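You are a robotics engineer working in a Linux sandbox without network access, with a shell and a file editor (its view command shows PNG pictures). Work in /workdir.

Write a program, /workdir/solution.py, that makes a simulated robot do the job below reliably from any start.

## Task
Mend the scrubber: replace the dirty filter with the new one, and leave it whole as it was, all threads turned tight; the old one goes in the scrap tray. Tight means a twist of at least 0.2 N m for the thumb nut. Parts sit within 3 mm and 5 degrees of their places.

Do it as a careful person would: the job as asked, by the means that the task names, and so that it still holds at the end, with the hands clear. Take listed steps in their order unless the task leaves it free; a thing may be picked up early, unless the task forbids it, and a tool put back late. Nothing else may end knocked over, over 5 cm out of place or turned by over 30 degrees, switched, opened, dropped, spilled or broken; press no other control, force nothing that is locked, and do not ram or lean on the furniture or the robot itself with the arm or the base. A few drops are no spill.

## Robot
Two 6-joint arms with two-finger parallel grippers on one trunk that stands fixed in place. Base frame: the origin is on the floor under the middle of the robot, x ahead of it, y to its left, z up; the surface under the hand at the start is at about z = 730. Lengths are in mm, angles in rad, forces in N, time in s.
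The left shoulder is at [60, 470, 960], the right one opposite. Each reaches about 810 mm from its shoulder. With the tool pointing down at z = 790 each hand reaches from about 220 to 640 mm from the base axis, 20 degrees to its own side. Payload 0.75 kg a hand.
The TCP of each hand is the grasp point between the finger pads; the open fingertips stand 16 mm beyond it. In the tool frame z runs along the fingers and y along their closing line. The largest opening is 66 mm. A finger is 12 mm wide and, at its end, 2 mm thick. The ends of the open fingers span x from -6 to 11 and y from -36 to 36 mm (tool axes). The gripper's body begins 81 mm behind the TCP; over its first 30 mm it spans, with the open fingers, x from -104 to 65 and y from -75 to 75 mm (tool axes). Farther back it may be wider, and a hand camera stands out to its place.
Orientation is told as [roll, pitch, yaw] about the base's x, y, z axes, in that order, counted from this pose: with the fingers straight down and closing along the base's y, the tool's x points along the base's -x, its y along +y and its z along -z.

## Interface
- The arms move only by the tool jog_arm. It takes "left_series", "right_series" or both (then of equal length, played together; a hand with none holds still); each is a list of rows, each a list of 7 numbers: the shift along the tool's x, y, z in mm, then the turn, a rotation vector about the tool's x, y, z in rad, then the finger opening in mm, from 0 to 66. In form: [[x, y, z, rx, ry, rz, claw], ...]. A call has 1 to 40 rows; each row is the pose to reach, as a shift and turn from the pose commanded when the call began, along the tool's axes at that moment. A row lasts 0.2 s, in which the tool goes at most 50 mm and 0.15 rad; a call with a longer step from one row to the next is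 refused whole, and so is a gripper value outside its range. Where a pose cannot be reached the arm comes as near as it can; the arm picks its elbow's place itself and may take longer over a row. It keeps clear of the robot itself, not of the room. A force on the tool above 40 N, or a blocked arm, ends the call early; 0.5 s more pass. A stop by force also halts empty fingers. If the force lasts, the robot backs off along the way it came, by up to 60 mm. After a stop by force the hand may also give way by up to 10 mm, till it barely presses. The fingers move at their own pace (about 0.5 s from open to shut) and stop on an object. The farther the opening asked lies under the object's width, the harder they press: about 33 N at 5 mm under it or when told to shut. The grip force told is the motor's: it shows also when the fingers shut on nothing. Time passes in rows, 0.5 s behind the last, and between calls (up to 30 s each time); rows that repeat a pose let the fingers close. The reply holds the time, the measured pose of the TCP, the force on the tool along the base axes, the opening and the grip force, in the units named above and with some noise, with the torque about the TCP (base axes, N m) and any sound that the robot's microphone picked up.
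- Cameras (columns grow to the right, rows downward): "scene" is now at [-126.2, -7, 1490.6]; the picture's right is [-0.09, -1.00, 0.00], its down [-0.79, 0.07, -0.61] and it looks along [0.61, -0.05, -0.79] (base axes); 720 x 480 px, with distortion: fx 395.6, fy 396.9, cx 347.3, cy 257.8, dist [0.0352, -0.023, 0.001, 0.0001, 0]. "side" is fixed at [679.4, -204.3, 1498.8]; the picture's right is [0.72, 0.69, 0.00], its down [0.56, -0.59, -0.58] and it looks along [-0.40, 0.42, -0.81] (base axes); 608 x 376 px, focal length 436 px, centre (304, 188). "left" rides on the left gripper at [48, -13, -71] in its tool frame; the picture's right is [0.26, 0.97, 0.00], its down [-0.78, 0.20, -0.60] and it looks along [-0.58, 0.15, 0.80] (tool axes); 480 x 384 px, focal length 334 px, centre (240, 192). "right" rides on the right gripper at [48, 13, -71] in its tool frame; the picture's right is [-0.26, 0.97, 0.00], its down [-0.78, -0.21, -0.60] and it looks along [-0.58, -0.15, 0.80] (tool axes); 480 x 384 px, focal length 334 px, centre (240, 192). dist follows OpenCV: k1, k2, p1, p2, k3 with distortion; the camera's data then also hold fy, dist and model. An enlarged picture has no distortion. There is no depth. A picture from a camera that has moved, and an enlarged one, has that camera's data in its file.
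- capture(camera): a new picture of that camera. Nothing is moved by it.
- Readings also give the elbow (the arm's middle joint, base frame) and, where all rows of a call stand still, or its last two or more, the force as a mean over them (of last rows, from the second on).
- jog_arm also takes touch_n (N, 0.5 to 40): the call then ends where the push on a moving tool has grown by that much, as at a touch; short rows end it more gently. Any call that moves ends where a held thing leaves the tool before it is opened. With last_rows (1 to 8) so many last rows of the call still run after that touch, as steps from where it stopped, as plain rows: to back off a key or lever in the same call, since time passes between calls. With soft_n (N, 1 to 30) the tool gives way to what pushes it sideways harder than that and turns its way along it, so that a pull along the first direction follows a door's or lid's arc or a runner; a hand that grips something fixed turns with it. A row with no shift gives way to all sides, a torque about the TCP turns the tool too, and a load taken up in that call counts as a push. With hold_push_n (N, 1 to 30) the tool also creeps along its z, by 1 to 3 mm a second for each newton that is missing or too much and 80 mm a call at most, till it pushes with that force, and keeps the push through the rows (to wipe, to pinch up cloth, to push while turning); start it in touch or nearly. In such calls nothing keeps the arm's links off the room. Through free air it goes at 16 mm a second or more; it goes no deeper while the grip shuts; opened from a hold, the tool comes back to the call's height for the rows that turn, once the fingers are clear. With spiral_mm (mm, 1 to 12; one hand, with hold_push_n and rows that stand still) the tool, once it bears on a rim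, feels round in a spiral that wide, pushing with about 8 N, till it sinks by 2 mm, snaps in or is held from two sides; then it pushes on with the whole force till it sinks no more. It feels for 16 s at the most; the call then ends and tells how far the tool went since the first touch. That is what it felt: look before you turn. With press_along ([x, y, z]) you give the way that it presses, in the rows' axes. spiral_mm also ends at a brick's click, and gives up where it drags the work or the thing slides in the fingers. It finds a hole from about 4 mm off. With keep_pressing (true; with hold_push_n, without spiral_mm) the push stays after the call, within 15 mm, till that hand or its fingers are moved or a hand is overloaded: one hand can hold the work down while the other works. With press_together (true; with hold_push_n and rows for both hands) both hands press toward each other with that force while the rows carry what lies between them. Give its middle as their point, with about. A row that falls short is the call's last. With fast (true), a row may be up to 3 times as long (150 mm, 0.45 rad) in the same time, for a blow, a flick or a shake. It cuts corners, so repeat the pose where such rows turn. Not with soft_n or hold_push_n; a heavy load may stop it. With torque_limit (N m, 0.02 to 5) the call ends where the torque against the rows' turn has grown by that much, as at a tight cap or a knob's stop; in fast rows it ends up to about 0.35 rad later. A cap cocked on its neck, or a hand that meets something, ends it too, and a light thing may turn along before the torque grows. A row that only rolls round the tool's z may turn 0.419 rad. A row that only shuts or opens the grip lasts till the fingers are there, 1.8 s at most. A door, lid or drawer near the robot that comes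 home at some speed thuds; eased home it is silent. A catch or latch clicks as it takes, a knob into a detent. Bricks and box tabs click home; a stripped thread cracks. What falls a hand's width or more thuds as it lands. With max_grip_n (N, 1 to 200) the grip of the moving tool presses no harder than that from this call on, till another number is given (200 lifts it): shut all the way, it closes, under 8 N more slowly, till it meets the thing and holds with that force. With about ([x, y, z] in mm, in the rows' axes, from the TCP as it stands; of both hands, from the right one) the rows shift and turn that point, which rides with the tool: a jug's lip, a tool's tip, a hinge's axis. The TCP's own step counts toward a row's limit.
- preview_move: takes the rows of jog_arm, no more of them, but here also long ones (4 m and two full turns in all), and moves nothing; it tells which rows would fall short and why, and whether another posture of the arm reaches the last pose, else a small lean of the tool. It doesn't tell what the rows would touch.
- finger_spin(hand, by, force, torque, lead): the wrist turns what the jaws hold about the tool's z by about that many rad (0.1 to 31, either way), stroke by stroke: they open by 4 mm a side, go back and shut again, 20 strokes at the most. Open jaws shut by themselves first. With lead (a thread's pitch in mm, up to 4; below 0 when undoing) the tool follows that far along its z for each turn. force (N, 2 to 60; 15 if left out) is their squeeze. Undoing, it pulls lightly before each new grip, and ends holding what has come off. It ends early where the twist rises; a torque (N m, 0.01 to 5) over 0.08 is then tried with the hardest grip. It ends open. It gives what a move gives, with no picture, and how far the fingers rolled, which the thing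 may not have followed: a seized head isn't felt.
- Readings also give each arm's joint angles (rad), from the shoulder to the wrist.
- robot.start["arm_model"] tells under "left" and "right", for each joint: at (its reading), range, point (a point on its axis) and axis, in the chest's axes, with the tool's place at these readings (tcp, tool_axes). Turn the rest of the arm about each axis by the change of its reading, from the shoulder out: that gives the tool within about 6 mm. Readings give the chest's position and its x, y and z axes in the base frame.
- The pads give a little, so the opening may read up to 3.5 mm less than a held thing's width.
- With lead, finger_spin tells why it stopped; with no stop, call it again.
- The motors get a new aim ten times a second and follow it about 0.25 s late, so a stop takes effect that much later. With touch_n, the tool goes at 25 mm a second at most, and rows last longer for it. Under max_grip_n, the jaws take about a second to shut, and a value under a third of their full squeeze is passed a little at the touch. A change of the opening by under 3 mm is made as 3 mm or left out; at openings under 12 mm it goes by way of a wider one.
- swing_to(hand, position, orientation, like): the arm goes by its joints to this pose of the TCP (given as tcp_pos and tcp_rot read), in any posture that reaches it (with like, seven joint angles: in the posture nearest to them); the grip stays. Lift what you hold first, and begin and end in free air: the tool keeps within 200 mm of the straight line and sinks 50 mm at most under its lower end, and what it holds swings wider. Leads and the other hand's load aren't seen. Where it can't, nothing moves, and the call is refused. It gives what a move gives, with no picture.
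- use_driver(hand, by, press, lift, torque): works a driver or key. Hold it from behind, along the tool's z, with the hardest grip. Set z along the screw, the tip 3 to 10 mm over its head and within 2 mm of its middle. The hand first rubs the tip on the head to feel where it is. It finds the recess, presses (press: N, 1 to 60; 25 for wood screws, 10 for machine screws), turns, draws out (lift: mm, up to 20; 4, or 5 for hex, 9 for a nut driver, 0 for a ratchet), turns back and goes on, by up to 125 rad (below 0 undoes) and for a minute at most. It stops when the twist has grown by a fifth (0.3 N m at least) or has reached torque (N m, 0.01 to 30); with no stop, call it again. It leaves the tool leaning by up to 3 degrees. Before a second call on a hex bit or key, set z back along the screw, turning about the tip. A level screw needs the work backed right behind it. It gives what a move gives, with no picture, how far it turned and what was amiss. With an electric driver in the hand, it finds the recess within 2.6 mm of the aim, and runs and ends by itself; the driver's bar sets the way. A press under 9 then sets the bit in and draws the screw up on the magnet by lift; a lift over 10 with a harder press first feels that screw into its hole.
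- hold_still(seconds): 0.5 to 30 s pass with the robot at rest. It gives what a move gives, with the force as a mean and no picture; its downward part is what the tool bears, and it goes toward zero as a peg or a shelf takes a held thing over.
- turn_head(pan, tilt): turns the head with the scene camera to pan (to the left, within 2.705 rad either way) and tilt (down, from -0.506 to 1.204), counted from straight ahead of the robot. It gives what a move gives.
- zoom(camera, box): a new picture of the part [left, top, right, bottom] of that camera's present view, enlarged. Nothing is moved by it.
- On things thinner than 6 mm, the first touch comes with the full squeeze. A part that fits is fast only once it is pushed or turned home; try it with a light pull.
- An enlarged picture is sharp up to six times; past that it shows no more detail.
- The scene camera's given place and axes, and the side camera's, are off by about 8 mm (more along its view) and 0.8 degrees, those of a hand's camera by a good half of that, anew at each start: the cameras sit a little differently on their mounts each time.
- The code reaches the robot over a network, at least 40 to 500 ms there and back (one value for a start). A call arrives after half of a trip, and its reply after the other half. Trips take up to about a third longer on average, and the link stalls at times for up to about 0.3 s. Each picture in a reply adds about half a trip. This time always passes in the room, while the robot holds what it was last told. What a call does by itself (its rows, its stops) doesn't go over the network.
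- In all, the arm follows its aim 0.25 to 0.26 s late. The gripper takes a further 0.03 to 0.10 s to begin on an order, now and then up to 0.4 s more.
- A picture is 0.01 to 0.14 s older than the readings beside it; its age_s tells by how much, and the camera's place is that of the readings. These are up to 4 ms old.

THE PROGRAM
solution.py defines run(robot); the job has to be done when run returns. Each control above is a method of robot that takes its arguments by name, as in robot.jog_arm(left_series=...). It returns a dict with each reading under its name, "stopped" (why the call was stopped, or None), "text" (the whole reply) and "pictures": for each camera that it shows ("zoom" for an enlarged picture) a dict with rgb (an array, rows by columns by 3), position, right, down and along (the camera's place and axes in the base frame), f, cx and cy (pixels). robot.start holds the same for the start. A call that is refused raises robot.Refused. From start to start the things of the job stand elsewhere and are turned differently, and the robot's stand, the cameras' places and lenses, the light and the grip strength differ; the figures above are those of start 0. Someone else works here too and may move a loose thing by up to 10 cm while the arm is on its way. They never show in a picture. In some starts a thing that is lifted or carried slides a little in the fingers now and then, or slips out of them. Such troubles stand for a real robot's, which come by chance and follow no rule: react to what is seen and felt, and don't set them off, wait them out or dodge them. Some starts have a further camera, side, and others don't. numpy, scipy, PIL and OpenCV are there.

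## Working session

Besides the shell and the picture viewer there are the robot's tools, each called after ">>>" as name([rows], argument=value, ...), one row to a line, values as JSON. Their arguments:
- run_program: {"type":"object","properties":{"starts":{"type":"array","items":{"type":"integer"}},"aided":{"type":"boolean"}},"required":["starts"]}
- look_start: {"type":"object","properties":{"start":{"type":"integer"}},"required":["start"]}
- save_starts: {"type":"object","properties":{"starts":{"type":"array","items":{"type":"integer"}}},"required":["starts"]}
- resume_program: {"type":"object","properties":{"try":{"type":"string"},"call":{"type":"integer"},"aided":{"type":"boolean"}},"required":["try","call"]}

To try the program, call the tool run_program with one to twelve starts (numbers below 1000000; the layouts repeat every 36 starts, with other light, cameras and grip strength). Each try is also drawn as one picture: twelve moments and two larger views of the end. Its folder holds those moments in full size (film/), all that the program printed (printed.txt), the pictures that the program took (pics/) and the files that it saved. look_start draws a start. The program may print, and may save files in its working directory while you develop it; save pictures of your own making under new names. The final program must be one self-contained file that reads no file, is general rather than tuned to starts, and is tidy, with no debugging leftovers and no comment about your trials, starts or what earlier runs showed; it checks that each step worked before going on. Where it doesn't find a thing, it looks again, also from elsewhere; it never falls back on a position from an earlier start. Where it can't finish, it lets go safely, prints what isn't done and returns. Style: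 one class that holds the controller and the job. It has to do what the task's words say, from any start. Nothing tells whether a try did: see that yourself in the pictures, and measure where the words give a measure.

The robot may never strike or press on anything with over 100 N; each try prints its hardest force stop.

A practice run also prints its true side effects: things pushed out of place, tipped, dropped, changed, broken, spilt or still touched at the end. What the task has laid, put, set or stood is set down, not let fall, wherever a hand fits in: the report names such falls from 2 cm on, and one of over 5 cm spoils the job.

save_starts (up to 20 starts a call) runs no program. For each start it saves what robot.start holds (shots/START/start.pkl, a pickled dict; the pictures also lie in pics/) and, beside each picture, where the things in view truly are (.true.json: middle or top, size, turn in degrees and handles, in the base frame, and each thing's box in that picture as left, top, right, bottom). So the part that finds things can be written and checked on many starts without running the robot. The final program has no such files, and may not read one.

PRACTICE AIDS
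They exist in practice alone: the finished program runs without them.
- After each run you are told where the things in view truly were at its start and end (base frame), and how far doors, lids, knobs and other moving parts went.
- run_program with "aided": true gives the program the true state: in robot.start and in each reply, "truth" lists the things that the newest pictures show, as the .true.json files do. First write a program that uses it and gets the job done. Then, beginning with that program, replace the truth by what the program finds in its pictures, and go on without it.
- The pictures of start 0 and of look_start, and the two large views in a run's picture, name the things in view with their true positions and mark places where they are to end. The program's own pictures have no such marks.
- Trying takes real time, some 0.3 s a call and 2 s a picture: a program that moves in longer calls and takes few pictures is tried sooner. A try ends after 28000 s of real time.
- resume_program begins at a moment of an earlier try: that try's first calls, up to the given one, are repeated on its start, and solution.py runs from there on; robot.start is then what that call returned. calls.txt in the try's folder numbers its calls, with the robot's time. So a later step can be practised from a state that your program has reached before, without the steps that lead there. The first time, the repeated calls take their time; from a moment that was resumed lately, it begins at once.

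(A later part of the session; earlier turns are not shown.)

```bash
cd /workdir/dev; cat see.py
```

```text
from types import SimpleNamespace

import cv2
import numpy as np
from scipy.optimize import lsq_linear
from scipy.spatial.transform import Rotation


def turn(vector):
    return Rotation.from_rotvec(vector).as_matrix()


def turn_of(matrix):
    return Rotation.from_matrix(matrix).as_rotvec()


def frame(rotation=np.eye(3), position=(0, 0, 0)):
    pose = np.eye(4)
    pose[:3, :3], pose[:3, 3] = rotation, position
    return pose


def apply(pose, points):
    return np.asarray(points) @ pose[:3, :3].T + pose[:3, 3]


inv = np.linalg.inv


def level(yaw, position=(0, 0, 0)):
    return frame(turn([0, 0, yaw]), position)


def shift(x=0.0, y=0.0, z=0.0):
    return frame(position=(x, y, z))


def hanging(yaw, position=(0, 0, 0)):
    """A pose of the tool with the fingers straight down."""
    return frame(turn([0, 0, yaw]) @ np.diag([-1.0, 1.0, -1.0]), position)


def yaw_of(pose):
    return np.arctan2(-pose[0, 1], pose[1, 1])


def tilt_of(pose):
    return np.arccos(np.clip(pose[2, 2], -1, 1))


def wrapped(angle, period=2 * np.pi):
    return (angle + period / 2) % period - period / 2


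def misfit(goal, pose):
    """The shift and the turn that lead from the pose to the goal."""
    return np.r_[goal[:3, 3] - pose[:3, 3], turn_of(goal[:3, :3] @ pose[:3, :3].T)]


def surprise(error, weight):
    return error @ weight @ error


def nudged(pose, step):
    return frame(turn(step[3:]) @ pose[:3, :3], pose[:3, 3] + step[:3])


def camera_of(picture):
    axes = np.array([picture['right'], picture['down'], picture['along']]).T
    return frame(Rotation.from_matrix(axes).as_matrix(), picture['position'])


def pixels(picture, points):
    """Pixel indices of points given in the camera's frame."""
    flat = points[..., :2] / np.maximum(points[..., 2:], 1.0)
    return flat * picture['f'] + (picture['cx'] - 0.5, picture['cy'] - 0.5)


def ring(x, a, b, r, z, step=2.0):
    """Points and tangents round a level, rounded rectangle of half sides a, b (a circle if a = b = r)."""
    rows = []
    for k in range(4):
        u, v = (b, a) if k % 2 else (a, b)
        n, m = int(2 * (v - r) / step), max(int(1.6 * r / step), 4 if r == a else 2)
        side = [(u, (v - r) * ((2 * i + 1) / n - 1), 0, 1) for i in range(n)]
        bend = [(u - r + r * np.cos(t), v - r + r * np.sin(t), -np.sin(t), np.cos(t))
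                for t in (np.arange(m) + 0.5) * np.pi / 2 / m]
        rows += [((px + 1j * py) * 1j ** k + x, (tx + 1j * ty) * 1j ** k) for px, py, tx, ty in side + bend]
    p, t = np.array(rows).T
    return np.c_[p.real, p.imag, np.full(len(p), z), t.real, t.imag, np.zeros(len(p))]


def hidden(solids, edges, eye):
    """Which points of the edges lie behind one of the solids as seen from the eye; level edges also where they nearly do."""
    ray, steps = eye - edges[:, :3], np.r_[0.6, 1.2, 2:30:1.5, 30:120:3]
    ray /= np.linalg.norm(ray, axis=1)[:, None]
    q = edges[:, None, :3] + steps[:, None] * ray[:, None]
    out, margin = np.zeros(len(edges), bool), np.minimum(0.08 * steps, 1.2) * (1 - edges[:, 5:]) - 0.1
    for x, a, b, r, z0, z1 in solids:
        out |= ((beyond(q, x, a, b, r) < margin) & (q[..., 2] > z0 - 0.01) & (q[..., 2] < z1 - 0.01)).any(1)
    return out


def outline(shape, eye):
    """The edges of a shape that show from the eye: rows of a point and its tangent."""
    levels = {s[:4] + (z,) for s in shape['solids'] for z in s[4:]} | set(shape['marks'])
    parts = [ring(*level) for level in sorted(levels)]
    for x, a, b, r, z0, z1 in shape['solids']:
        rim = ring(x, a, b, r, z0, 0.25)
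        facing = (eye[0] - rim[:, 0]) * rim[:, 4] - (eye[1] - rim[:, 1]) * rim[:, 3] > 0
        for p in rim[facing != np.roll(facing, 1)]:
            parts += [[[p[0], p[1], z, 0, 0, 1]] for z in np.arange(z0 + 1, z1 - 0.5, 2)]
    edges = np.vstack(parts)
    return edges[~hidden(shape['solids'], edges, eye)]


def in_view(picture, uv, margin=3):
    """Which pixels lie in the picture and are not masked."""
    h, w = picture['rgb'].shape[:2]
    inside = (uv[..., 0] > margin) & (uv[..., 0] < w - 1 - margin) & (uv[..., 1] > margin) & (uv[..., 1] < h - 1 - margin)
    if 'mask' in picture:
        inside &= ~picture['mask'][np.clip(uv[..., 1], 0, h - 1).astype(int), np.clip(uv[..., 0], 0, w - 1).astype(int)]
    return inside


def edge_gaps(picture, pose, edges, reach):
    """How far the picture's edges lie from the drawn ones, and how that changes with the pose."""
    if 'soft' not in picture:
        picture['soft'] = cv2.GaussianBlur(picture['rgb'].astype(np.float32), (0, 0), 0.7)
    points = apply(pose, edges[:, :3])
    uv = pixels(picture, points)
    along = pixels(picture, points + 0.1 * edges[:, 3:] @ pose[:3, :3].T) - uv
    along /= np.linalg.norm(along, axis=1)[:, None] + 1e-9
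    normal = along[:, ::-1] * (1, -1)
    steps = np.arange(-reach - 1.5, reach + 1.6, 0.5)
    line = uv[:, None] + steps[:, None] * normal[:, None]
    profile = sum(cv2.remap(picture['soft'], (line + k * along[:, None]).astype(np.float32), None, cv2.INTER_LINEAR,
                            borderMode=cv2.BORDER_REPLICATE) for k in (-1.2, 0, 1.2)) / 3
    slope, steps = np.linalg.norm(profile[:, 2:] - profile[:, :-2], axis=2), steps[1:-1]
    a, b, c = slope[:, :-2], slope[:, 1:-1], slope[:, 2:]
    merit = np.sqrt(b) * np.exp(-0.5 * (steps[1:-1] / (0.8 * reach)) ** 2) * ((b >= a) & (b >= c))
    i, k = np.arange(len(uv)), merit.argmax(1)
    a, b, c = a[i, k], b[i, k], c[i, k]
    gap = steps[k + 1] + 0.25 * (a - c) / np.minimum(a - 2 * b + c, -1e-6)
    seen = in_view(picture, uv)
    weight = seen * (merit[i, k] > 0) * np.clip((b - 2.5) / 6, 0, 1)
    grad = np.c_[normal, -(normal * points[:, :2]).sum(1) / points[:, 2]] * picture['f'] / points[:, 2:]
    return np.where(weight > 0, gap, 0), weight, np.c_[grad, np.cross(points - pose[:3, 3], grad)], seen


def refine(picture, pose, edges, guess, spread, reaches=(6, 4, 3, 2, 2, 1.5)):
    """Fits a pose (camera's frame) to the picture's edges; spread holds the doubts of the guess in its own axes."""
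    axes = np.kron(np.eye(2), guess[:3, :3])
    stiff = axes / np.square(spread) @ axes.T
    for reach in reaches:
        gap, weight, slope, seen = edge_gaps(picture, pose, edges, reach)
        step, noise = np.zeros(6), max(0.45, reach / 3.5)
        for _ in range(6):
            w = weight / (1 + ((gap - slope @ step) / (1.5 * noise)) ** 2) ** 2 / (2 * noise) ** 2
            firmness = slope.T @ (slope * w[:, None])
            step = np.linalg.solve(firmness + stiff, slope.T @ (w * gap) - stiff @ misfit(pose, guess))
        pose = nudged(pose, step)
    good = weight * np.exp(-((gap - slope @ step) / 0.8) ** 2)
    return SimpleNamespace(pose=pose, share=good.sum() / max(seen.sum(), 0.3 * len(seen)), good=good, edges=edges,
                           firmness=firmness)


def edge_field(picture, blur):
    """Local edge direction as a doubled angle, nearly independent of contrast."""
    if picture.get('field') is None:
        image = cv2.GaussianBlur(np.sqrt(picture['rgb'].astype(np.float32) + 10), (0, 0), 1.0)
        g = cv2.Sobel(image, -1, 1, 0) + 1j * cv2.Sobel(image, -1, 0, 1)
        field = (g * g).sum(2) / ((abs(g) ** 2).sum(2) + 6.0)
        if 'mask' in picture:
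            field[picture['mask']] = 0
        picture['field'] = np.dstack([field.real, field.imag]).astype(np.float32)
    return cv2.GaussianBlur(picture['field'], (0, 0), blur)


def rate(picture, field, rotations, positions, edges):
    """How well the edges agree with the picture for each of many poses (camera's frame)."""
    scores, (f, cx, cy) = [], (float(picture[key]) for key in ('f', 'cx', 'cy'))
    points, tangents = edges[:, :3].T.astype(np.float32), edges[:, 3:].T.astype(np.float32)
    for i in range(0, len(positions), 4000):
        turned = rotations[i:i + 4000].astype(np.float32)
        p, t = turned @ points + positions[i:i + 4000, :, None].astype(np.float32), turned @ tangents
        x, y = p[:, 0] / p[:, 2], p[:, 1] / p[:, 2]
        dx, dy = t[:, 0] - x * t[:, 2], t[:, 1] - y * t[:, 2]
        seen = cv2.remap(field, x * f + (cx - 0.5), y * f + (cy - 0.5), cv2.INTER_LINEAR)
        scores.append(((seen[..., 0] * (dy * dy - dx * dx) - seen[..., 1] * 2 * dx * dy) / (dx * dx + dy * dy + 1e-6)).mean(1))
    return np.concatenate(scores)


def anneal(picture, pose, edges, spread, seed, count=1200):
    """Random search round a pose; spread holds the doubts along the thing's axes and about them, through its middle."""
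    rng, spread = np.random.default_rng(seed), np.array(spread, float)
    scale = picture['f'] / np.linalg.norm(pose[:3, 3])
    edges, middle = edges[::max(1, len(edges) // 130)], edges[:, :3].mean(0)
    offsets = rng.normal(size=(3 * count, 6)) * spread
    jitter = max(spread[:3].max() * scale / 2.5, 2.5)
    share = 0.4
    while True:
        rotations = pose[:3, :3] @ turn(offsets[:, 3:])
        positions = apply(pose, offsets[:, :3] + middle) - rotations @ middle
        score = rate(picture, edge_field(picture, jitter), rotations, positions, edges)
        score -= 0.006 * score.max() * np.square(offsets / spread).sum(1)
        best = np.argsort(-score)[:count // 15]
        if jitter < 1.5:
            return [frame(rotations[i], positions[i]) for i in best[:12:4]]
        kept = offsets[rng.choice(best, count)]
        offsets = kept + 0.35 * (offsets[rng.choice(best, count)] - offsets[rng.choice(best, count)]) + rng.normal(size=(count, 6)) * spread * share * 0.3
        jitter, share = jitter * 0.8, share * 0.8


def locate(picture, guess, shape, spread, enough=0.0):
    """The pose of a shape in the camera's frame, searched for round a guess, and anew while too few edges agree."""
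    def fit_from(pose, *reaches):
        return refine(picture, pose, outline(shape, inv(pose)[:3, 3]), guess, spread, *reaches)

    best = fit_from(guess)
    for seed in range(6):
        pose, doubts = (best.pose, np.minimum(spread, 5)) if seed % 2 else (guess, spread)
        starts = anneal(picture, pose, outline(shape, inv(pose)[:3, 3]), doubts, seed)
        best = max(best, *map(fit_from, starts), key=lambda fit: fit.share)
        if best.share > enough:
            break
    return fit_from(best.pose, (3, 2, 1.5))


def beyond(points, x, a, b, r):
    """How far points lie outside a rounded rectangle, seen from above (below zero inside)."""
    u, v = abs(points[..., 0] - x) - a + r, abs(points[..., 1]) - b + r
    return np.hypot(np.maximum(u, 0), np.maximum(v, 0)) + np.minimum(np.maximum(u, v), 0) - r


def grid(a, b, step):
    """Level points round the origin, out to the half sides a and b."""
    x, y = np.meshgrid(np.arange(-(a // step), a // step + 1) * step, np.arange(-(b // step), b // step + 1) * step)
    return np.dstack([x, y, 0 * x])


def likeness(tones, tone, slack):
    return np.exp(-0.5 * np.square((tones - tone) / slack).sum(-1))


def tones_on(picture, plane, half_sides):
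    """Points on a plane (camera's frame), their tones counted from that of the wood, and which of them are in view."""
    points = grid(*half_sides, 2.0)
    uv = pixels(picture, apply(plane, points)).astype(np.float32)
    soft = cv2.GaussianBlur(picture['rgb'], (0, 0), 0.6 * picture['f'] / np.linalg.norm(plane[:3, 3]))
    logs, seen = np.log(cv2.remap(soft, uv, None, cv2.INTER_LINEAR) + 12.0), in_view(picture, uv)
    tones, wood = np.dstack([logs.mean(2), logs[..., 0] - logs[..., 1], logs[..., 1] - logs[..., 2]]), np.array(WOOD)
    for _ in range(3):
        weight = likeness(tones, wood, (0.4, 0.1, 0.1)) * seen + 1e-12
        wood = (tones * weight[..., None]).sum((0, 1)) / weight.sum()
    return points, tones - wood, seen


def has_colour(picture, pose, thing):
    """Whether the top of a thing at this pose (camera's frame) shows about its own tint, or glares as brass does."""
    top = pose @ shift(z=thing.height)
    points, tones, seen = tones_on(picture, top, (130, 130))
    face = seen & (beyond(points, *thing.face) < -1.5) & (beyond(points, *thing.window) > 2)
    u, v = pixels(picture, apply(top, points[face])).astype(int).T
    return face.any() and (abs(np.median(tones[face, 2]) - thing.tone[2]) < 0.55 or thing.round and np.median(picture['rgb'][v, u, 1]) > 238)


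def coloured_spots(picture, plane, half_sides, thing, count=4):
    """Poses on a plane (camera's frame) where the picture has the colour and the pattern of the thing's top, with scores."""
    points, tones, seen = tones_on(picture, plane @ shift(z=thing.height), half_sides)
    like = likeness(tones, thing.tone, (0.4, 0.17, 0.22)) * seen
    bare = np.maximum(like, likeness(tones, 0, (0.3, 0.1, 0.1)))

    def mean_over(patch, image=like):
        return cv2.filter2D(image.astype(np.float32), -1, patch / max(patch.sum(), 1), borderType=cv2.BORDER_CONSTANT)

    yaws, scores = np.arange(1 if thing.round else 18) * np.pi / 18, []
    for yaw in yaws:
        near = apply(level(-yaw), grid(thing.face[1] * 1.4 + 10, thing.face[1] * 1.4 + 10, 2.0))
        face, window = beyond(near, *thing.face), beyond(near, *thing.window)
        ends = [(face < -1) & (window > 1) & (side * near[..., 0] >= 0) for side in (-1, 1)]
        ends = [mean_over(end) / np.maximum(mean_over(end, seen), 0.6) for end in ends]
        scores.append(np.minimum(*ends) * (1 - mean_over(window < -2, bare)) * (1 - 0.7 * mean_over((face > 2) & (face < 10))))
    best, turns, spots = np.max(scores, 0), np.argmax(scores, 0), []
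    for _ in range(count):
        at = np.unravel_index(best.argmax(), best.shape)
        spots.append((best[at], plane @ level(yaws[turns[at]], points[at])))
        best[np.linalg.norm(points - points[at], axis=2) < thing.width] = 0
    return spots
```

```bash
cd /workdir/dev; cat cat.py ctl.py
```

```text
TABLE, TRUNK = 730, 183
STUD, STUD_TOP = 36, 92
PITCH, THREAD = 1.0, 6.0
FLANGE, BRACKETS = (56, 38), (0, 68, 50, 1)
WOOD = (4.6, 0.25, 0.26)
NEAR, FAR, ASKEW = (3, 3, 3, 0.02, 0.02, 0.04), (10, 10, 5, 0.03, 0.03, 0.1), (12, 12, 8, 0.25, 0.25, 0.15)
DABS = np.r_[0, 1.3 * np.exp(2j * np.pi * np.array([0, 3, 1, 4, 2, 5]) / 6), 2.6 * np.exp(2j * np.pi * np.arange(0, 30, 3) / 10)]
STROKE, PRESS = 2.75, 1.6
SLANT = 0.68  # the lean of a hand that begins a quarter turn of its load
CENTRED, DEEP = 1.5, 2.8  # where a nut is gripped along the tool's x: near the wrist's axis, or well within the pads
FIRM, TIGHT = 0.15, 0.2 + 0.045  # N m, with the friction of the last joint


def disc(r, x=0):
    return x, r, r, r


def catalogue():
    """The things of the job, each with its origin in the middle of its underside.

    An outline (x, a, b, r) is a rounded rectangle. A shape has solids (an outline between two heights) and marks (an
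    outline at one height). A tone is a brightness and two tints, as logarithms and counted from the board's wood.
    A wish is the place, counted from the scrubber, where a thing is best set aside. A telltale is a ring that only one
    face has: the fan's grille, a nut's boss.
    """
    def thing(name, face, window, height, tone, solids, marks, share=0.5, depth=0, wish=None, telltale=None):
        return SimpleNamespace(name=name, face=face, window=window, height=height, tone=tone, share=share, depth=depth,
                               shape=dict(solids=solids, marks=marks), width=2 * face[2], round=face[1] == face[2],
                               wish=wish, telltale=telltale, pose=None, lost=False, passed_on=False, stud=None, rise=0.0)

    def slab(name, window, height, depth, tone, wish, telltale=None):
        marks = [(*mark, z) for mark in (window, disc(3.5, -STUD), disc(3.5, STUD)) for z in (0, height)]
        return thing(name, block, window, height, tone, [(*block, 0, height)], marks, 0.5, depth, wish, telltale)

    def nut(name, wish):
        return thing(name, disc(12.5), disc(2), 13, (-0.25, 0.03, 0.76), [(*disc(12.5), 4, 13), (*disc(6.6), 0.4, 4)],
                     [(*disc(3.3), z) for z in (0.4, 13)], 0.3, 7.5, wish, (*disc(6.6), 0.4))

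    block, pane, rim, orange = (0, 46, 27, 4), (0, 27, 23, 0.5), (0, 67, 51, 8), (0.04, 0.25, 0.76)
    slots = [(x, 2, 21, 0.5, 28) for x in range(-24, 25, 8)]
    return (thing('scrubber', block, disc(23), 84, orange, [(0, *FLANGE, 4, 0, 4), (*block, 4, 28)], slots, 0.45),
            thing('scrap tray', rim, disc(1), 24, (-0.28, 1.0, -0.17), [(*rim, 0, 24)], [], 0.4),
            slab('dirty filter', pane, 18, 12, (0, -0.04, 0.08), (45, -135)),
            slab('new filter', pane, 18, 12, (0.8, -0.24, -0.24), (45, -135)),
            slab('cartridge', pane, 22, 14, (0, -0.24, -0.23), (-98, -112)),
            slab('fan', disc(23), 16, 10.5, orange, (-180, -112), (*disc(16.7), 16.5)),
            nut('left nut', (-30, -135)), nut('right nut', (-30, -90)))


def quarters_of(pose):
    """0 for a thing that is about upright, 1 on edge, 2 on its back."""
    return round(tilt_of(pose) / (np.pi / 2))


def lying(thing, quarters):
    """The pose of a thing that rests on the origin after so many quarter turns about its y axis."""
    angle = quarters * np.pi / 2
    middle = thing.face[1] * np.sin(angle) + thing.height / 2 * np.cos(angle) ** 2
    return frame(turn([0, angle, 0]), (0, 0, middle)) @ shift(z=-thing.height / 2)


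def telltale_merit(picture, pose, thing):
    """What a thing's telltale says for this pose (camera's frame): above zero if it shows as it should, below if not."""
    if not thing.telltale or (thing.telltale[4] - thing.height / 2) * inv(pose)[2, 3] < 0:
        return 0.0
    return rate(picture, edge_field(picture, 1.2), pose[None, :3, :3], pose[None, :3, 3], ring(*thing.telltale, 1.0))[0] / 2 - 0.15


def agreement(pictures, nut, pose):
    """How well pictures from several sides agree on a nut near this pose, and the pose they agree on.

    A nut that is seen edge-on fits any straight edge, so such a view counts for little, as does one that shows no brass.
    """
    merits, spread = [], (4, 5, 4, 0.2, 0.2, 0.001)
    for picture in pictures:
        fit = locate(picture, inv(picture['eye']) @ pose, nut.shape, spread)
        pose, spread = picture['eye'] @ fit.pose, (2, 2, 2, 0.06, 0.06, 0.001)
        uv = pixels(picture, apply(fit.pose, ring(*disc(8), 8.5)[:, None, :3])).astype(np.float32)
        _, green, blue = np.median(cv2.remap(picture['rgb'], uv, None, cv2.INTER_LINEAR), (0, 1))
        edge_on = abs(fit.pose[:3, 2] @ fit.pose[:3, 3]) < 0.17 * np.linalg.norm(fit.pose[:3, 3])
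        merit = min(fit.share + telltale_merit(picture, fit.pose, nut), 0.42 if edge_on else 1)
        merits.append(merit - 0.2 * (green < min(1.6 * blue + 8, 238)))
        if np.mean(merits) < 0.4:
            break
    return (np.mean(merits) + np.min(merits)) / 2, pose


def at_height(thing, pose, eye, z):
    """The pose moved along the eye's line of sight to this height: a small thing's size tells its distance badly."""
    ray = apply(pose, (0, 0, thing.height)) - eye[:3, 3]
    return shift(*ray * (z - pose[2, 3]) / ray[2]) @ pose


def skin(thing):
    """Points round the bottom and the top of a thing."""
    return np.vstack([ring(*thing.face, z, 8.0)[:, :3] for z in (0, thing.height)])


JOINTS = [0, 1, 3, 4, 5, 6]
PLAY = np.array([2.5, 20, 5, 2.5, 4, 3]) * 1e-3
DEAD = np.array([0.6, 1.5, 2.0, 1.5, 1.5, 2.5]) * 1e-3
SHOULDER = np.eye(6)[1]
BEND = 0.36
TIP, WIDE = 16.3, 66.0


def finger_corners(gap, side, back):
    """The four corners of a finger's cross section, so far behind its tip (tool frame)."""
    inner, outer = gap / 2 + 0.092 * back, gap / 2 + 2.2 + 0.42 * back
    return np.array([(x, side * y, TIP - back) for x in (-1.64 - 0.343 * back, 8.08 + 0.206 * back) for y in (inner, outer)])


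def hand_points(gap):
    """Points on the fingers and on the underside of the gripper's body (tool frame)."""
    body = grid(84, 75, 12).reshape(-1, 3) + (-20, 0, -81)
    body[body[:, 0] < -50, 2] -= 14
    return np.vstack([body] + [finger_corners(gap, side, back) for side in (-1, 1) for back in range(0, 81, 8)])


def finger_edges(gap):
    """The fingers' outline as their camera sees it, with the background on the left of each tangent."""
    rows = []
    for side in (-1, 1):
        tip = finger_corners(gap, side, 0)
        for a, b, n in ((finger_corners(gap, side, 32)[0], tip[0], 20), (tip[0], tip[2], 10), (tip[3], finger_corners(gap, side, 16)[3], 16)):
            rows += [[*(a + (b - a) * t), *(side * (b - a) / np.linalg.norm(b - a))] for t in np.linspace(0.12, 0.9, n)]
    return np.array(rows)


def camera_mount(picture, told, gap):
    """How a hand's camera truly sits on its mount, found from the outline of the black fingers."""
    edges = finger_edges(gap)
    grey = np.sqrt(picture['rgb'].astype(np.float32).max(2))
    dark = dict(picture, rgb=np.repeat(np.clip(grey, 0, 10.5)[..., None] * 24, 3, 2))
    rng, best, spread = np.random.default_rng(0), np.zeros((1, 3)), np.array([3.5, 3.5, 8.0])
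    for blur in (10, 7, 5, 3.5, 2.5, 1.5):
        soft = cv2.GaussianBlur(dark['rgb'][..., 0], (0, 0), blur / 1.5)
        offsets = best[rng.integers(len(best), size=2500)] + rng.normal(size=(2500, 3)) * (spread if blur == 10 else blur / 5)
        points = apply(inv(told), edges[:, :3]) - offsets[:, None]
        uv = pixels(picture, points)
        along = pixels(picture, points + 0.1 * edges[:, 3:] @ told[:3, :3]) - uv
        normal = along[..., ::-1] * (1, -1) / np.linalg.norm(along, axis=2, keepdims=True) * blur
        a, b = (cv2.remap(soft, (uv + k * normal).astype(np.float32), None, cv2.INTER_LINEAR, borderMode=cv2.BORDER_REPLICATE) for k in (-1, 1))
        best = offsets[np.argsort(-(b - a).mean(1))[:40]]
    guess = inv(told @ shift(*best[0]))
    return inv(refine(dark, guess, edges, guess, np.repeat([5, 0.006], 3), (4, 3, 2, 2)).pose)


class Job:
    """Controls the robot and mends the scrubber.

    A step that goes wrong raises InterruptedError and is taken up again; RuntimeError gives the job up.
    """

    def __init__(self, robot):
        self.robot, self.reply = robot, robot.start
        self.things = catalogue()
        self.scrubber, self.tray, self.old, self.new, self.cartridge, self.fan, *self.nuts = self.things
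        self.layers = [self.old, self.cartridge, self.fan]
        self.nuts[0].stud, self.nuts[1].stud = -STUD, STUD
        # The state: for each arm the errors of six joints and of its camera's mount, then the scrubber's x, y, z and yaw.
        arm_doubts = [0.02, 0.04, 0.06, 0.06, 0.06, 0.08, 0.4, 0.4, 0.4, 0.005, 0.005, 0.005]
        self.state = np.r_[np.zeros(26), TABLE + 9, 0]
        self.doubt = np.diag(np.r_[arm_doubts, arm_doubts, 12, 12, 3, 0.03] ** 2)
        self.arms = self.left, self.right = self.arm_from_model('left', 1, 0), self.arm_from_model('right', -1, 12)
        self.scene, self.camera_shifts, self.stud_shift, self.seat_checked = None, {}, 0j, False

    # The arms

    def arm_from_model(self, hand, side, index):
        model, chest = self.reply['arm_model'][hand], np.array(self.reply['chest position'])
        axes, at = np.array(model['axis'])[JOINTS], np.array(model['at'])[JOINTS]
        points = np.array(model['point'])[JOINTS] + chest
        upper, fore = points[2] - points[1], points[4] - points[2]
        told = np.array([[0.256 * side, -0.776, -0.577], [0.967, 0.2055 * side, 0.153 * side], [0, -0.597, 0.803]])
        picture = self.reply['pictures'][hand]
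        told = frame(Rotation.from_matrix(told).as_matrix(), apply(inv(self.read_pose(hand)), picture['position']))
        return SimpleNamespace(
            hand=hand, side=side, index=index, at=at, q=at.copy(), aim=at.copy(), gap=WIDE, points=points,
            limits=np.array(model['range'])[JOINTS], axes=axes / np.linalg.norm(axes, axis=1)[:, None],
            home=frame(Rotation.from_matrix(np.array(model['tool_axes']).T).as_matrix(), model['tcp'] + chest),
            straight=at[2] - np.arccos(upper @ fore / np.linalg.norm(upper) / np.linalg.norm(fore)),
            load=None, held=None, opening=WIDE, sighted=at.copy(), told_mount=told,
            mount=camera_mount(picture, told, self.reply[hand + '_finger_gap']))

    def call(self, name, **arguments):
        reply = getattr(self.robot, name)(**arguments)
        if 'left_tcp_pos' in reply:
            self.reply = reply
            for arm in self.arms:
                arm.q = self.joints_for(arm, self.read_pose(arm.hand), np.array(self.read(arm, 'joint angles'))[JOINTS], 0.001)
        return reply

    def read(self, arm, name):
        return self.reply[f'{arm.hand}_{name}']

    def read_pose(self, hand):
        return frame(Rotation.from_euler('xyz', self.reply[hand + '_tcp_rot']).as_matrix(), self.reply[hand + '_tcp_pos']) @ hanging(0)

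    def joints_for(self, arm, read, angles, doubt):
        """Joint angles made finer by the tool's pose that was read with them."""
        pose, slope = self.forward(arm, angles)
        weight = np.repeat([1 / 0.2, 1 / 0.001], 3)
        slope = slope * weight[:, None]
        return angles + np.linalg.solve(slope.T @ slope + np.eye(6) / doubt ** 2, slope.T @ (misfit(read, pose) * weight))

    def forward(self, arm, q):
        """The tool's pose at these joint angles, and its slope with each of them."""
        chain, lines = np.eye(4), []
        for point, axis, rotation in zip(arm.points, arm.axes, turn(arm.axes * (q - arm.at)[:, None])):
            lines.append((apply(chain, point), chain[:3, :3] @ axis))
            chain = chain @ frame(rotation, point - rotation @ point)
        pose = chain @ arm.home
        points, axes = np.array(lines).transpose(1, 0, 2)
        return pose, np.c_[np.cross(axes, pose[:3, 3] - points), axes].T

    def bias(self, arm):
        return self.state[arm.index:arm.index + 6]

    def tool(self, arm, q=None):
        """Where the tool truly is at these joint readings."""
        return self.forward(arm, (arm.q if q is None else q) + self.bias(arm))[0]

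    def deviation(self, arm, goal, q):
        """The way from the fingertips at these joint readings to those of the goal, and their slope with each joint."""
        pose, slope = self.forward(arm, q + self.bias(arm))
        slope[:3] += np.cross(slope[3:].T, TIP * pose[:3, 2]).T
        return misfit(goal @ shift(z=TIP), pose @ shift(z=TIP)), slope

    def inverse(self, arm, goal, q):
        """Joint readings near q for the goal; the elbow stays bent, and where the arm is too short the tool leans outward."""
        weight = np.repeat([1.0, 20.0], 3)
        low, high = arm.limits[:, 0] + 0.045, arm.limits[:, 1] - 0.045
        low[2], low[5], high[5] = arm.straight + BEND - self.bias(arm)[2] / 2, -9, 9
        q = np.clip(q, low, high)
        for _ in range(40):
            off, slope = self.deviation(arm, goal, q)
            step = lsq_linear(np.r_[slope * weight[:, None], 0.3 * np.eye(6)], np.r_[off * weight, np.zeros(6)],
                              (np.maximum(low - q, -0.3), np.minimum(high - q, 0.3)), 'bvls').x
            q = q + step
            if abs(step).max() < 2e-5:
                break
        return q

    def posture(self, arm, goal):
        """Joint readings for a goal anywhere over the table."""
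        way = goal[:2, 3] - arm.points[0, :2]
        first = arm.home[:2, 3] - arm.points[0, :2]
        swing = np.arctan2(way[1], way[0]) - np.arctan2(first[1], first[0])
        q = arm.at + np.r_[swing * arm.axes[0, 2], 0, 0, 0, 0, (yaw_of(goal) - yaw_of(arm.home) - swing) * arm.axes[5, 2]]
        q[5] = wrapped(q[5])
        q = self.inverse(arm, goal, q)
        q[5] = np.clip(wrapped(q[5]), *(arm.limits[5] * 0.98))
        return q

    def play_rows(self, arm, aims, **options):
        """Sends aims (poses from the present command), split where they are too far apart for a row."""
        poses = [np.eye(4)]
        for aim in aims:
            start, way = poses[-1], misfit(aim, poses[-1])
            longest = 0.14 if way[:5] @ way[:5] > 1e-12 else 0.41
            count = int(max(np.linalg.norm(way[:3]) / 45, np.linalg.norm(way[3:]) / longest)) + 1
            poses += [nudged(start, way * (i + 1) / count) for i in range(count)]
        for i in range(0, len(poses) - 1, 40):
            part = [inv(poses[i]) @ pose for pose in poses[i + 1:i + 41]]
            rows = np.round([[*p[:3, 3], *turn_of(p[:3, :3]), arm.gap] for p in part], 4).tolist()
            stopped = self.call('jog_arm', **{arm.hand + '_series': rows}, **options)['stopped']
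            if stopped:
                arm.aim = arm.q + SHOULDER * PLAY / 2
            if arm.load and self.read(arm, 'finger_gap') < arm.load.width - 9:
                thing = self.release(arm)
                thing.lost = True
                raise InterruptedError(f'the {thing.name} slipped out of the hand')
            if stopped and not options:
                raise InterruptedError(f'the {arm.hand} hand was stopped')
            if stopped:
                return False
        return True

    def drive(self, arm, path, pressing=False, **options):
        """Runs through joint readings; each joint is led by the play of its friction so that it keeps to them."""
        before, mark, lead, aims = arm.q, arm.q, arm.aim - arm.q, []
        origin = inv(self.forward(arm, arm.aim)[0])
        for q in path:
            moved = abs(q - mark) > DEAD
            lead, mark = np.where(moved, np.sign(q - mark) * PLAY, lead), np.where(moved, q, mark)
            aims.append(origin @ self.forward(arm, q + lead)[0])
        if not self.play_rows(arm, aims + aims[-1:], **options):
            return False
        arm.aim = path[-1] + lead
        if not pressing:
            slid = np.sign(lead) * (arm.q - before) > 0.003
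            arm.aim = arm.q + np.clip(np.where(slid, lead, arm.aim - arm.q), -PLAY, PLAY)
        return True

    def move(self, arm, *goals, pace=22.0, **options):
        """Takes the tool along straight lines through the goals, at so many mm a row."""
        path = [arm.q]
        for goal in goals:
            first, last = path[-1], self.posture(arm, goal)
            start, end = self.tool(arm, first)[:3, 3], self.tool(arm, last)[:3, 3]
            count = int(max(np.linalg.norm(end - start) / pace, abs(last - first).max() / 0.12)) + 1
            for t in np.arange(1, count + 1) / count:
                q = first + t * (last - first)
                path.append(self.inverse(arm, frame(self.tool(arm, q)[:3, :3], start + t * (end - start)), q))
            path.append(last)
        return self.drive(arm, path[1:-1], **options)

    def bear(self, arm, share):
        """Leads the shoulder downward by this share of its play (over 1, the hand presses), and eases the other joints."""
        aim = arm.q + np.where(SHOULDER, share * PLAY, np.clip(arm.aim - arm.q, -PLAY, PLAY))
        if abs(aim - arm.aim).max() > 0.004:
            self.play_rows(arm, [inv(self.forward(arm, arm.aim)[0]) @ self.forward(arm, aim)[0]])
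            arm.aim = aim

    def downward(self, arm, q):
        """The turn of the shoulder that lowers the tool by a mm."""
        return SHOULDER / -self.forward(arm, q)[1][2, 1]

    def lift(self, arm, z, up=1):
        """Raises the tool to at least about this height by the shoulder alone, or lets it sink to there."""
        for _ in range(3 if up > 0 else 6):
            if up * (way := z - self.tool(arm)[2, 3]) > 2:
                self.drive(arm, [arm.q - self.downward(arm, arm.q) * way * share for share in (0.5, 1)])

    def lower(self, arm, goal):
        """Goes down toward a goal that may lie a little beyond a touch: the soft arm then presses with a few newtons."""
        self.move(arm, goal, pace=3, pressing=True, touch_n=32)

    def dab(self, arm, goal, depth, yaw):
        """Presses down through the goal by the shoulder alone, which keeps best to its way."""
        q = self.posture(arm, goal)
        down = self.downward(arm, q)
        self.settle(arm, self.tool(arm, q - 8 * down), 2, 3, 0.03, 0.02)
        self.bear(arm, 0.3)
        above = max((q - arm.q)[1] / down[1], 0)
        self.settle(arm, self.tool(arm, q - above * down), 0.45, 6, yaw, 0.025)
        self.drive(arm, [arm.q + down * way for way in np.linspace(1, above + depth, 8)], pressing=True)

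    def travel(self, arm, goal):
        """Goes to the goal over the top of all that stands on the way."""
        tool, (x, y, z) = self.tool(arm), self.state[24:27]
        way = misfit(goal, tool)
        if np.linalg.norm(way[:2]) < 40 and np.linalg.norm(way[3:5]) < 0.5 and abs(self.posture(arm, goal)[5] - arm.q[5]) < 0.3:
            return self.move(arm, goal, pace=14)
        passes = np.linalg.norm(np.linspace(tool[:2, 3], goal[:2, 3]) - (x, y), axis=1).min() < 130
        hangs = [(apply(pose @ arm.held, skin(arm.load))[:, 2].min() - pose[2, 3]) for pose in (tool, goal) if arm.load]
        safe = z + (114 if passes or max(tool[2, 2], goal[2, 2]) > -0.87 else 56) - min([-24] + hangs)
        up, over = ([shift(z=safe - pose[2, 3]) @ pose] if pose[2, 3] < safe - 4 else [] for pose in (tool, goal))
        return self.move(arm, *up, *over, goal)

    def rest(self, arm):
        """Takes the hand aside, out of the way of the other hand and of the cameras."""
        goal = hanging(0, arm.points[0] + (240, -110 * arm.side, 0))
        goal[2, 3] = TABLE + 270
        if np.linalg.norm(goal[:3, 3] - self.tool(arm)[:3, 3]) > 50:
            self.travel(arm, goal)

    def rest_both(self):
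        for arm in self.arms:
            self.rest(arm)

    def shortfall(self, arm, goal):
        """By about how many mm the goal is out of the arm's reach, or leans the wrist toward the trunk."""
        off, wrist = misfit(goal, self.tool(arm, self.posture(arm, goal))), apply(goal, (0, 0, -250))
        return max(np.linalg.norm(off[:3]) + 250 * np.linalg.norm(off[3:]) - 4, 0) + max(min(TRUNK + 40 - wrist[0], 250 - abs(wrist[1])), 0) * (goal[2, 2] > -0.9)

    def settle(self, arm, goal, across=0.8, height=1.5, yaw=0.008, lean=0.025):
        """Brings the tool to the goal, at the last without the elbow; tells whether it got there.

        Every move scatters, and the more so the straighter the arm is.
        """
        q = self.posture(arm, goal)
        goal, bend, gain, pushed = self.tool(arm, q), q[2] - arm.straight, 0.85, 0.0
        across, height = max(across, 0.5 / bend), max(height, 1.25 / bend)
        for tries in range(12):
            if tries > 4:
                across, height = 1.1 * across, 1.1 * height
            off, slope = self.deviation(arm, goal, arm.q)
            before, lift = arm.q, abs(off[2]) > height
            if np.linalg.norm(off[:3]) > 18 or np.hypot(*off[3:5]) > lean or abs(off[5]) > 0.1:
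                self.move(arm, goal, pace=8)
            elif np.hypot(*off[:2]) > across or lift or abs(off[5]) > yaw:
                weight = np.array([3, 3, 3 * lift, 60, 60, 200])
                slope = slope * weight[:, None] * [1, lift, 0, 1, 1, 1]
                step = gain * np.linalg.solve(slope.T @ slope + np.eye(6) * 400, slope.T @ (off * weight))
                self.drive(arm, [arm.q + step / 2, arm.q + step])
                gain = max(0.85 * gain, 0.5)
            else:
                return True
            pushed = pushed - off[2] if off[2] < -height and arm.q[1] < before[1] + 0.003 else 0
            if pushed > 25:
                arm.aim = arm.aim + 0.7 * pushed * self.downward(arm, arm.q)
                self.bear(arm, 0)
                break
        return False

    def grip(self, arm, gap):
        arm.gap, self.seat_checked = gap, False
        self.play_rows(arm, [np.eye(4)])
        return self.read(arm, 'finger_gap')

    def release(self, arm):
        """Notes that the hand's load is loose from now on, where the hand had it."""
        thing, arm.load = arm.load, None
        thing.pose = self.tool(arm) @ arm.held
        return thing

    def roll(self, arm, to, **options):
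        """Turns the last joint alone to this reading."""
        by = to - arm.q[5]
        count = int(abs(by) / 0.4) + 1
        self.play_rows(arm, [level(-by * (i + 1) / count) for i in range(count)], **options)
        arm.aim[5] = arm.q[5]
```

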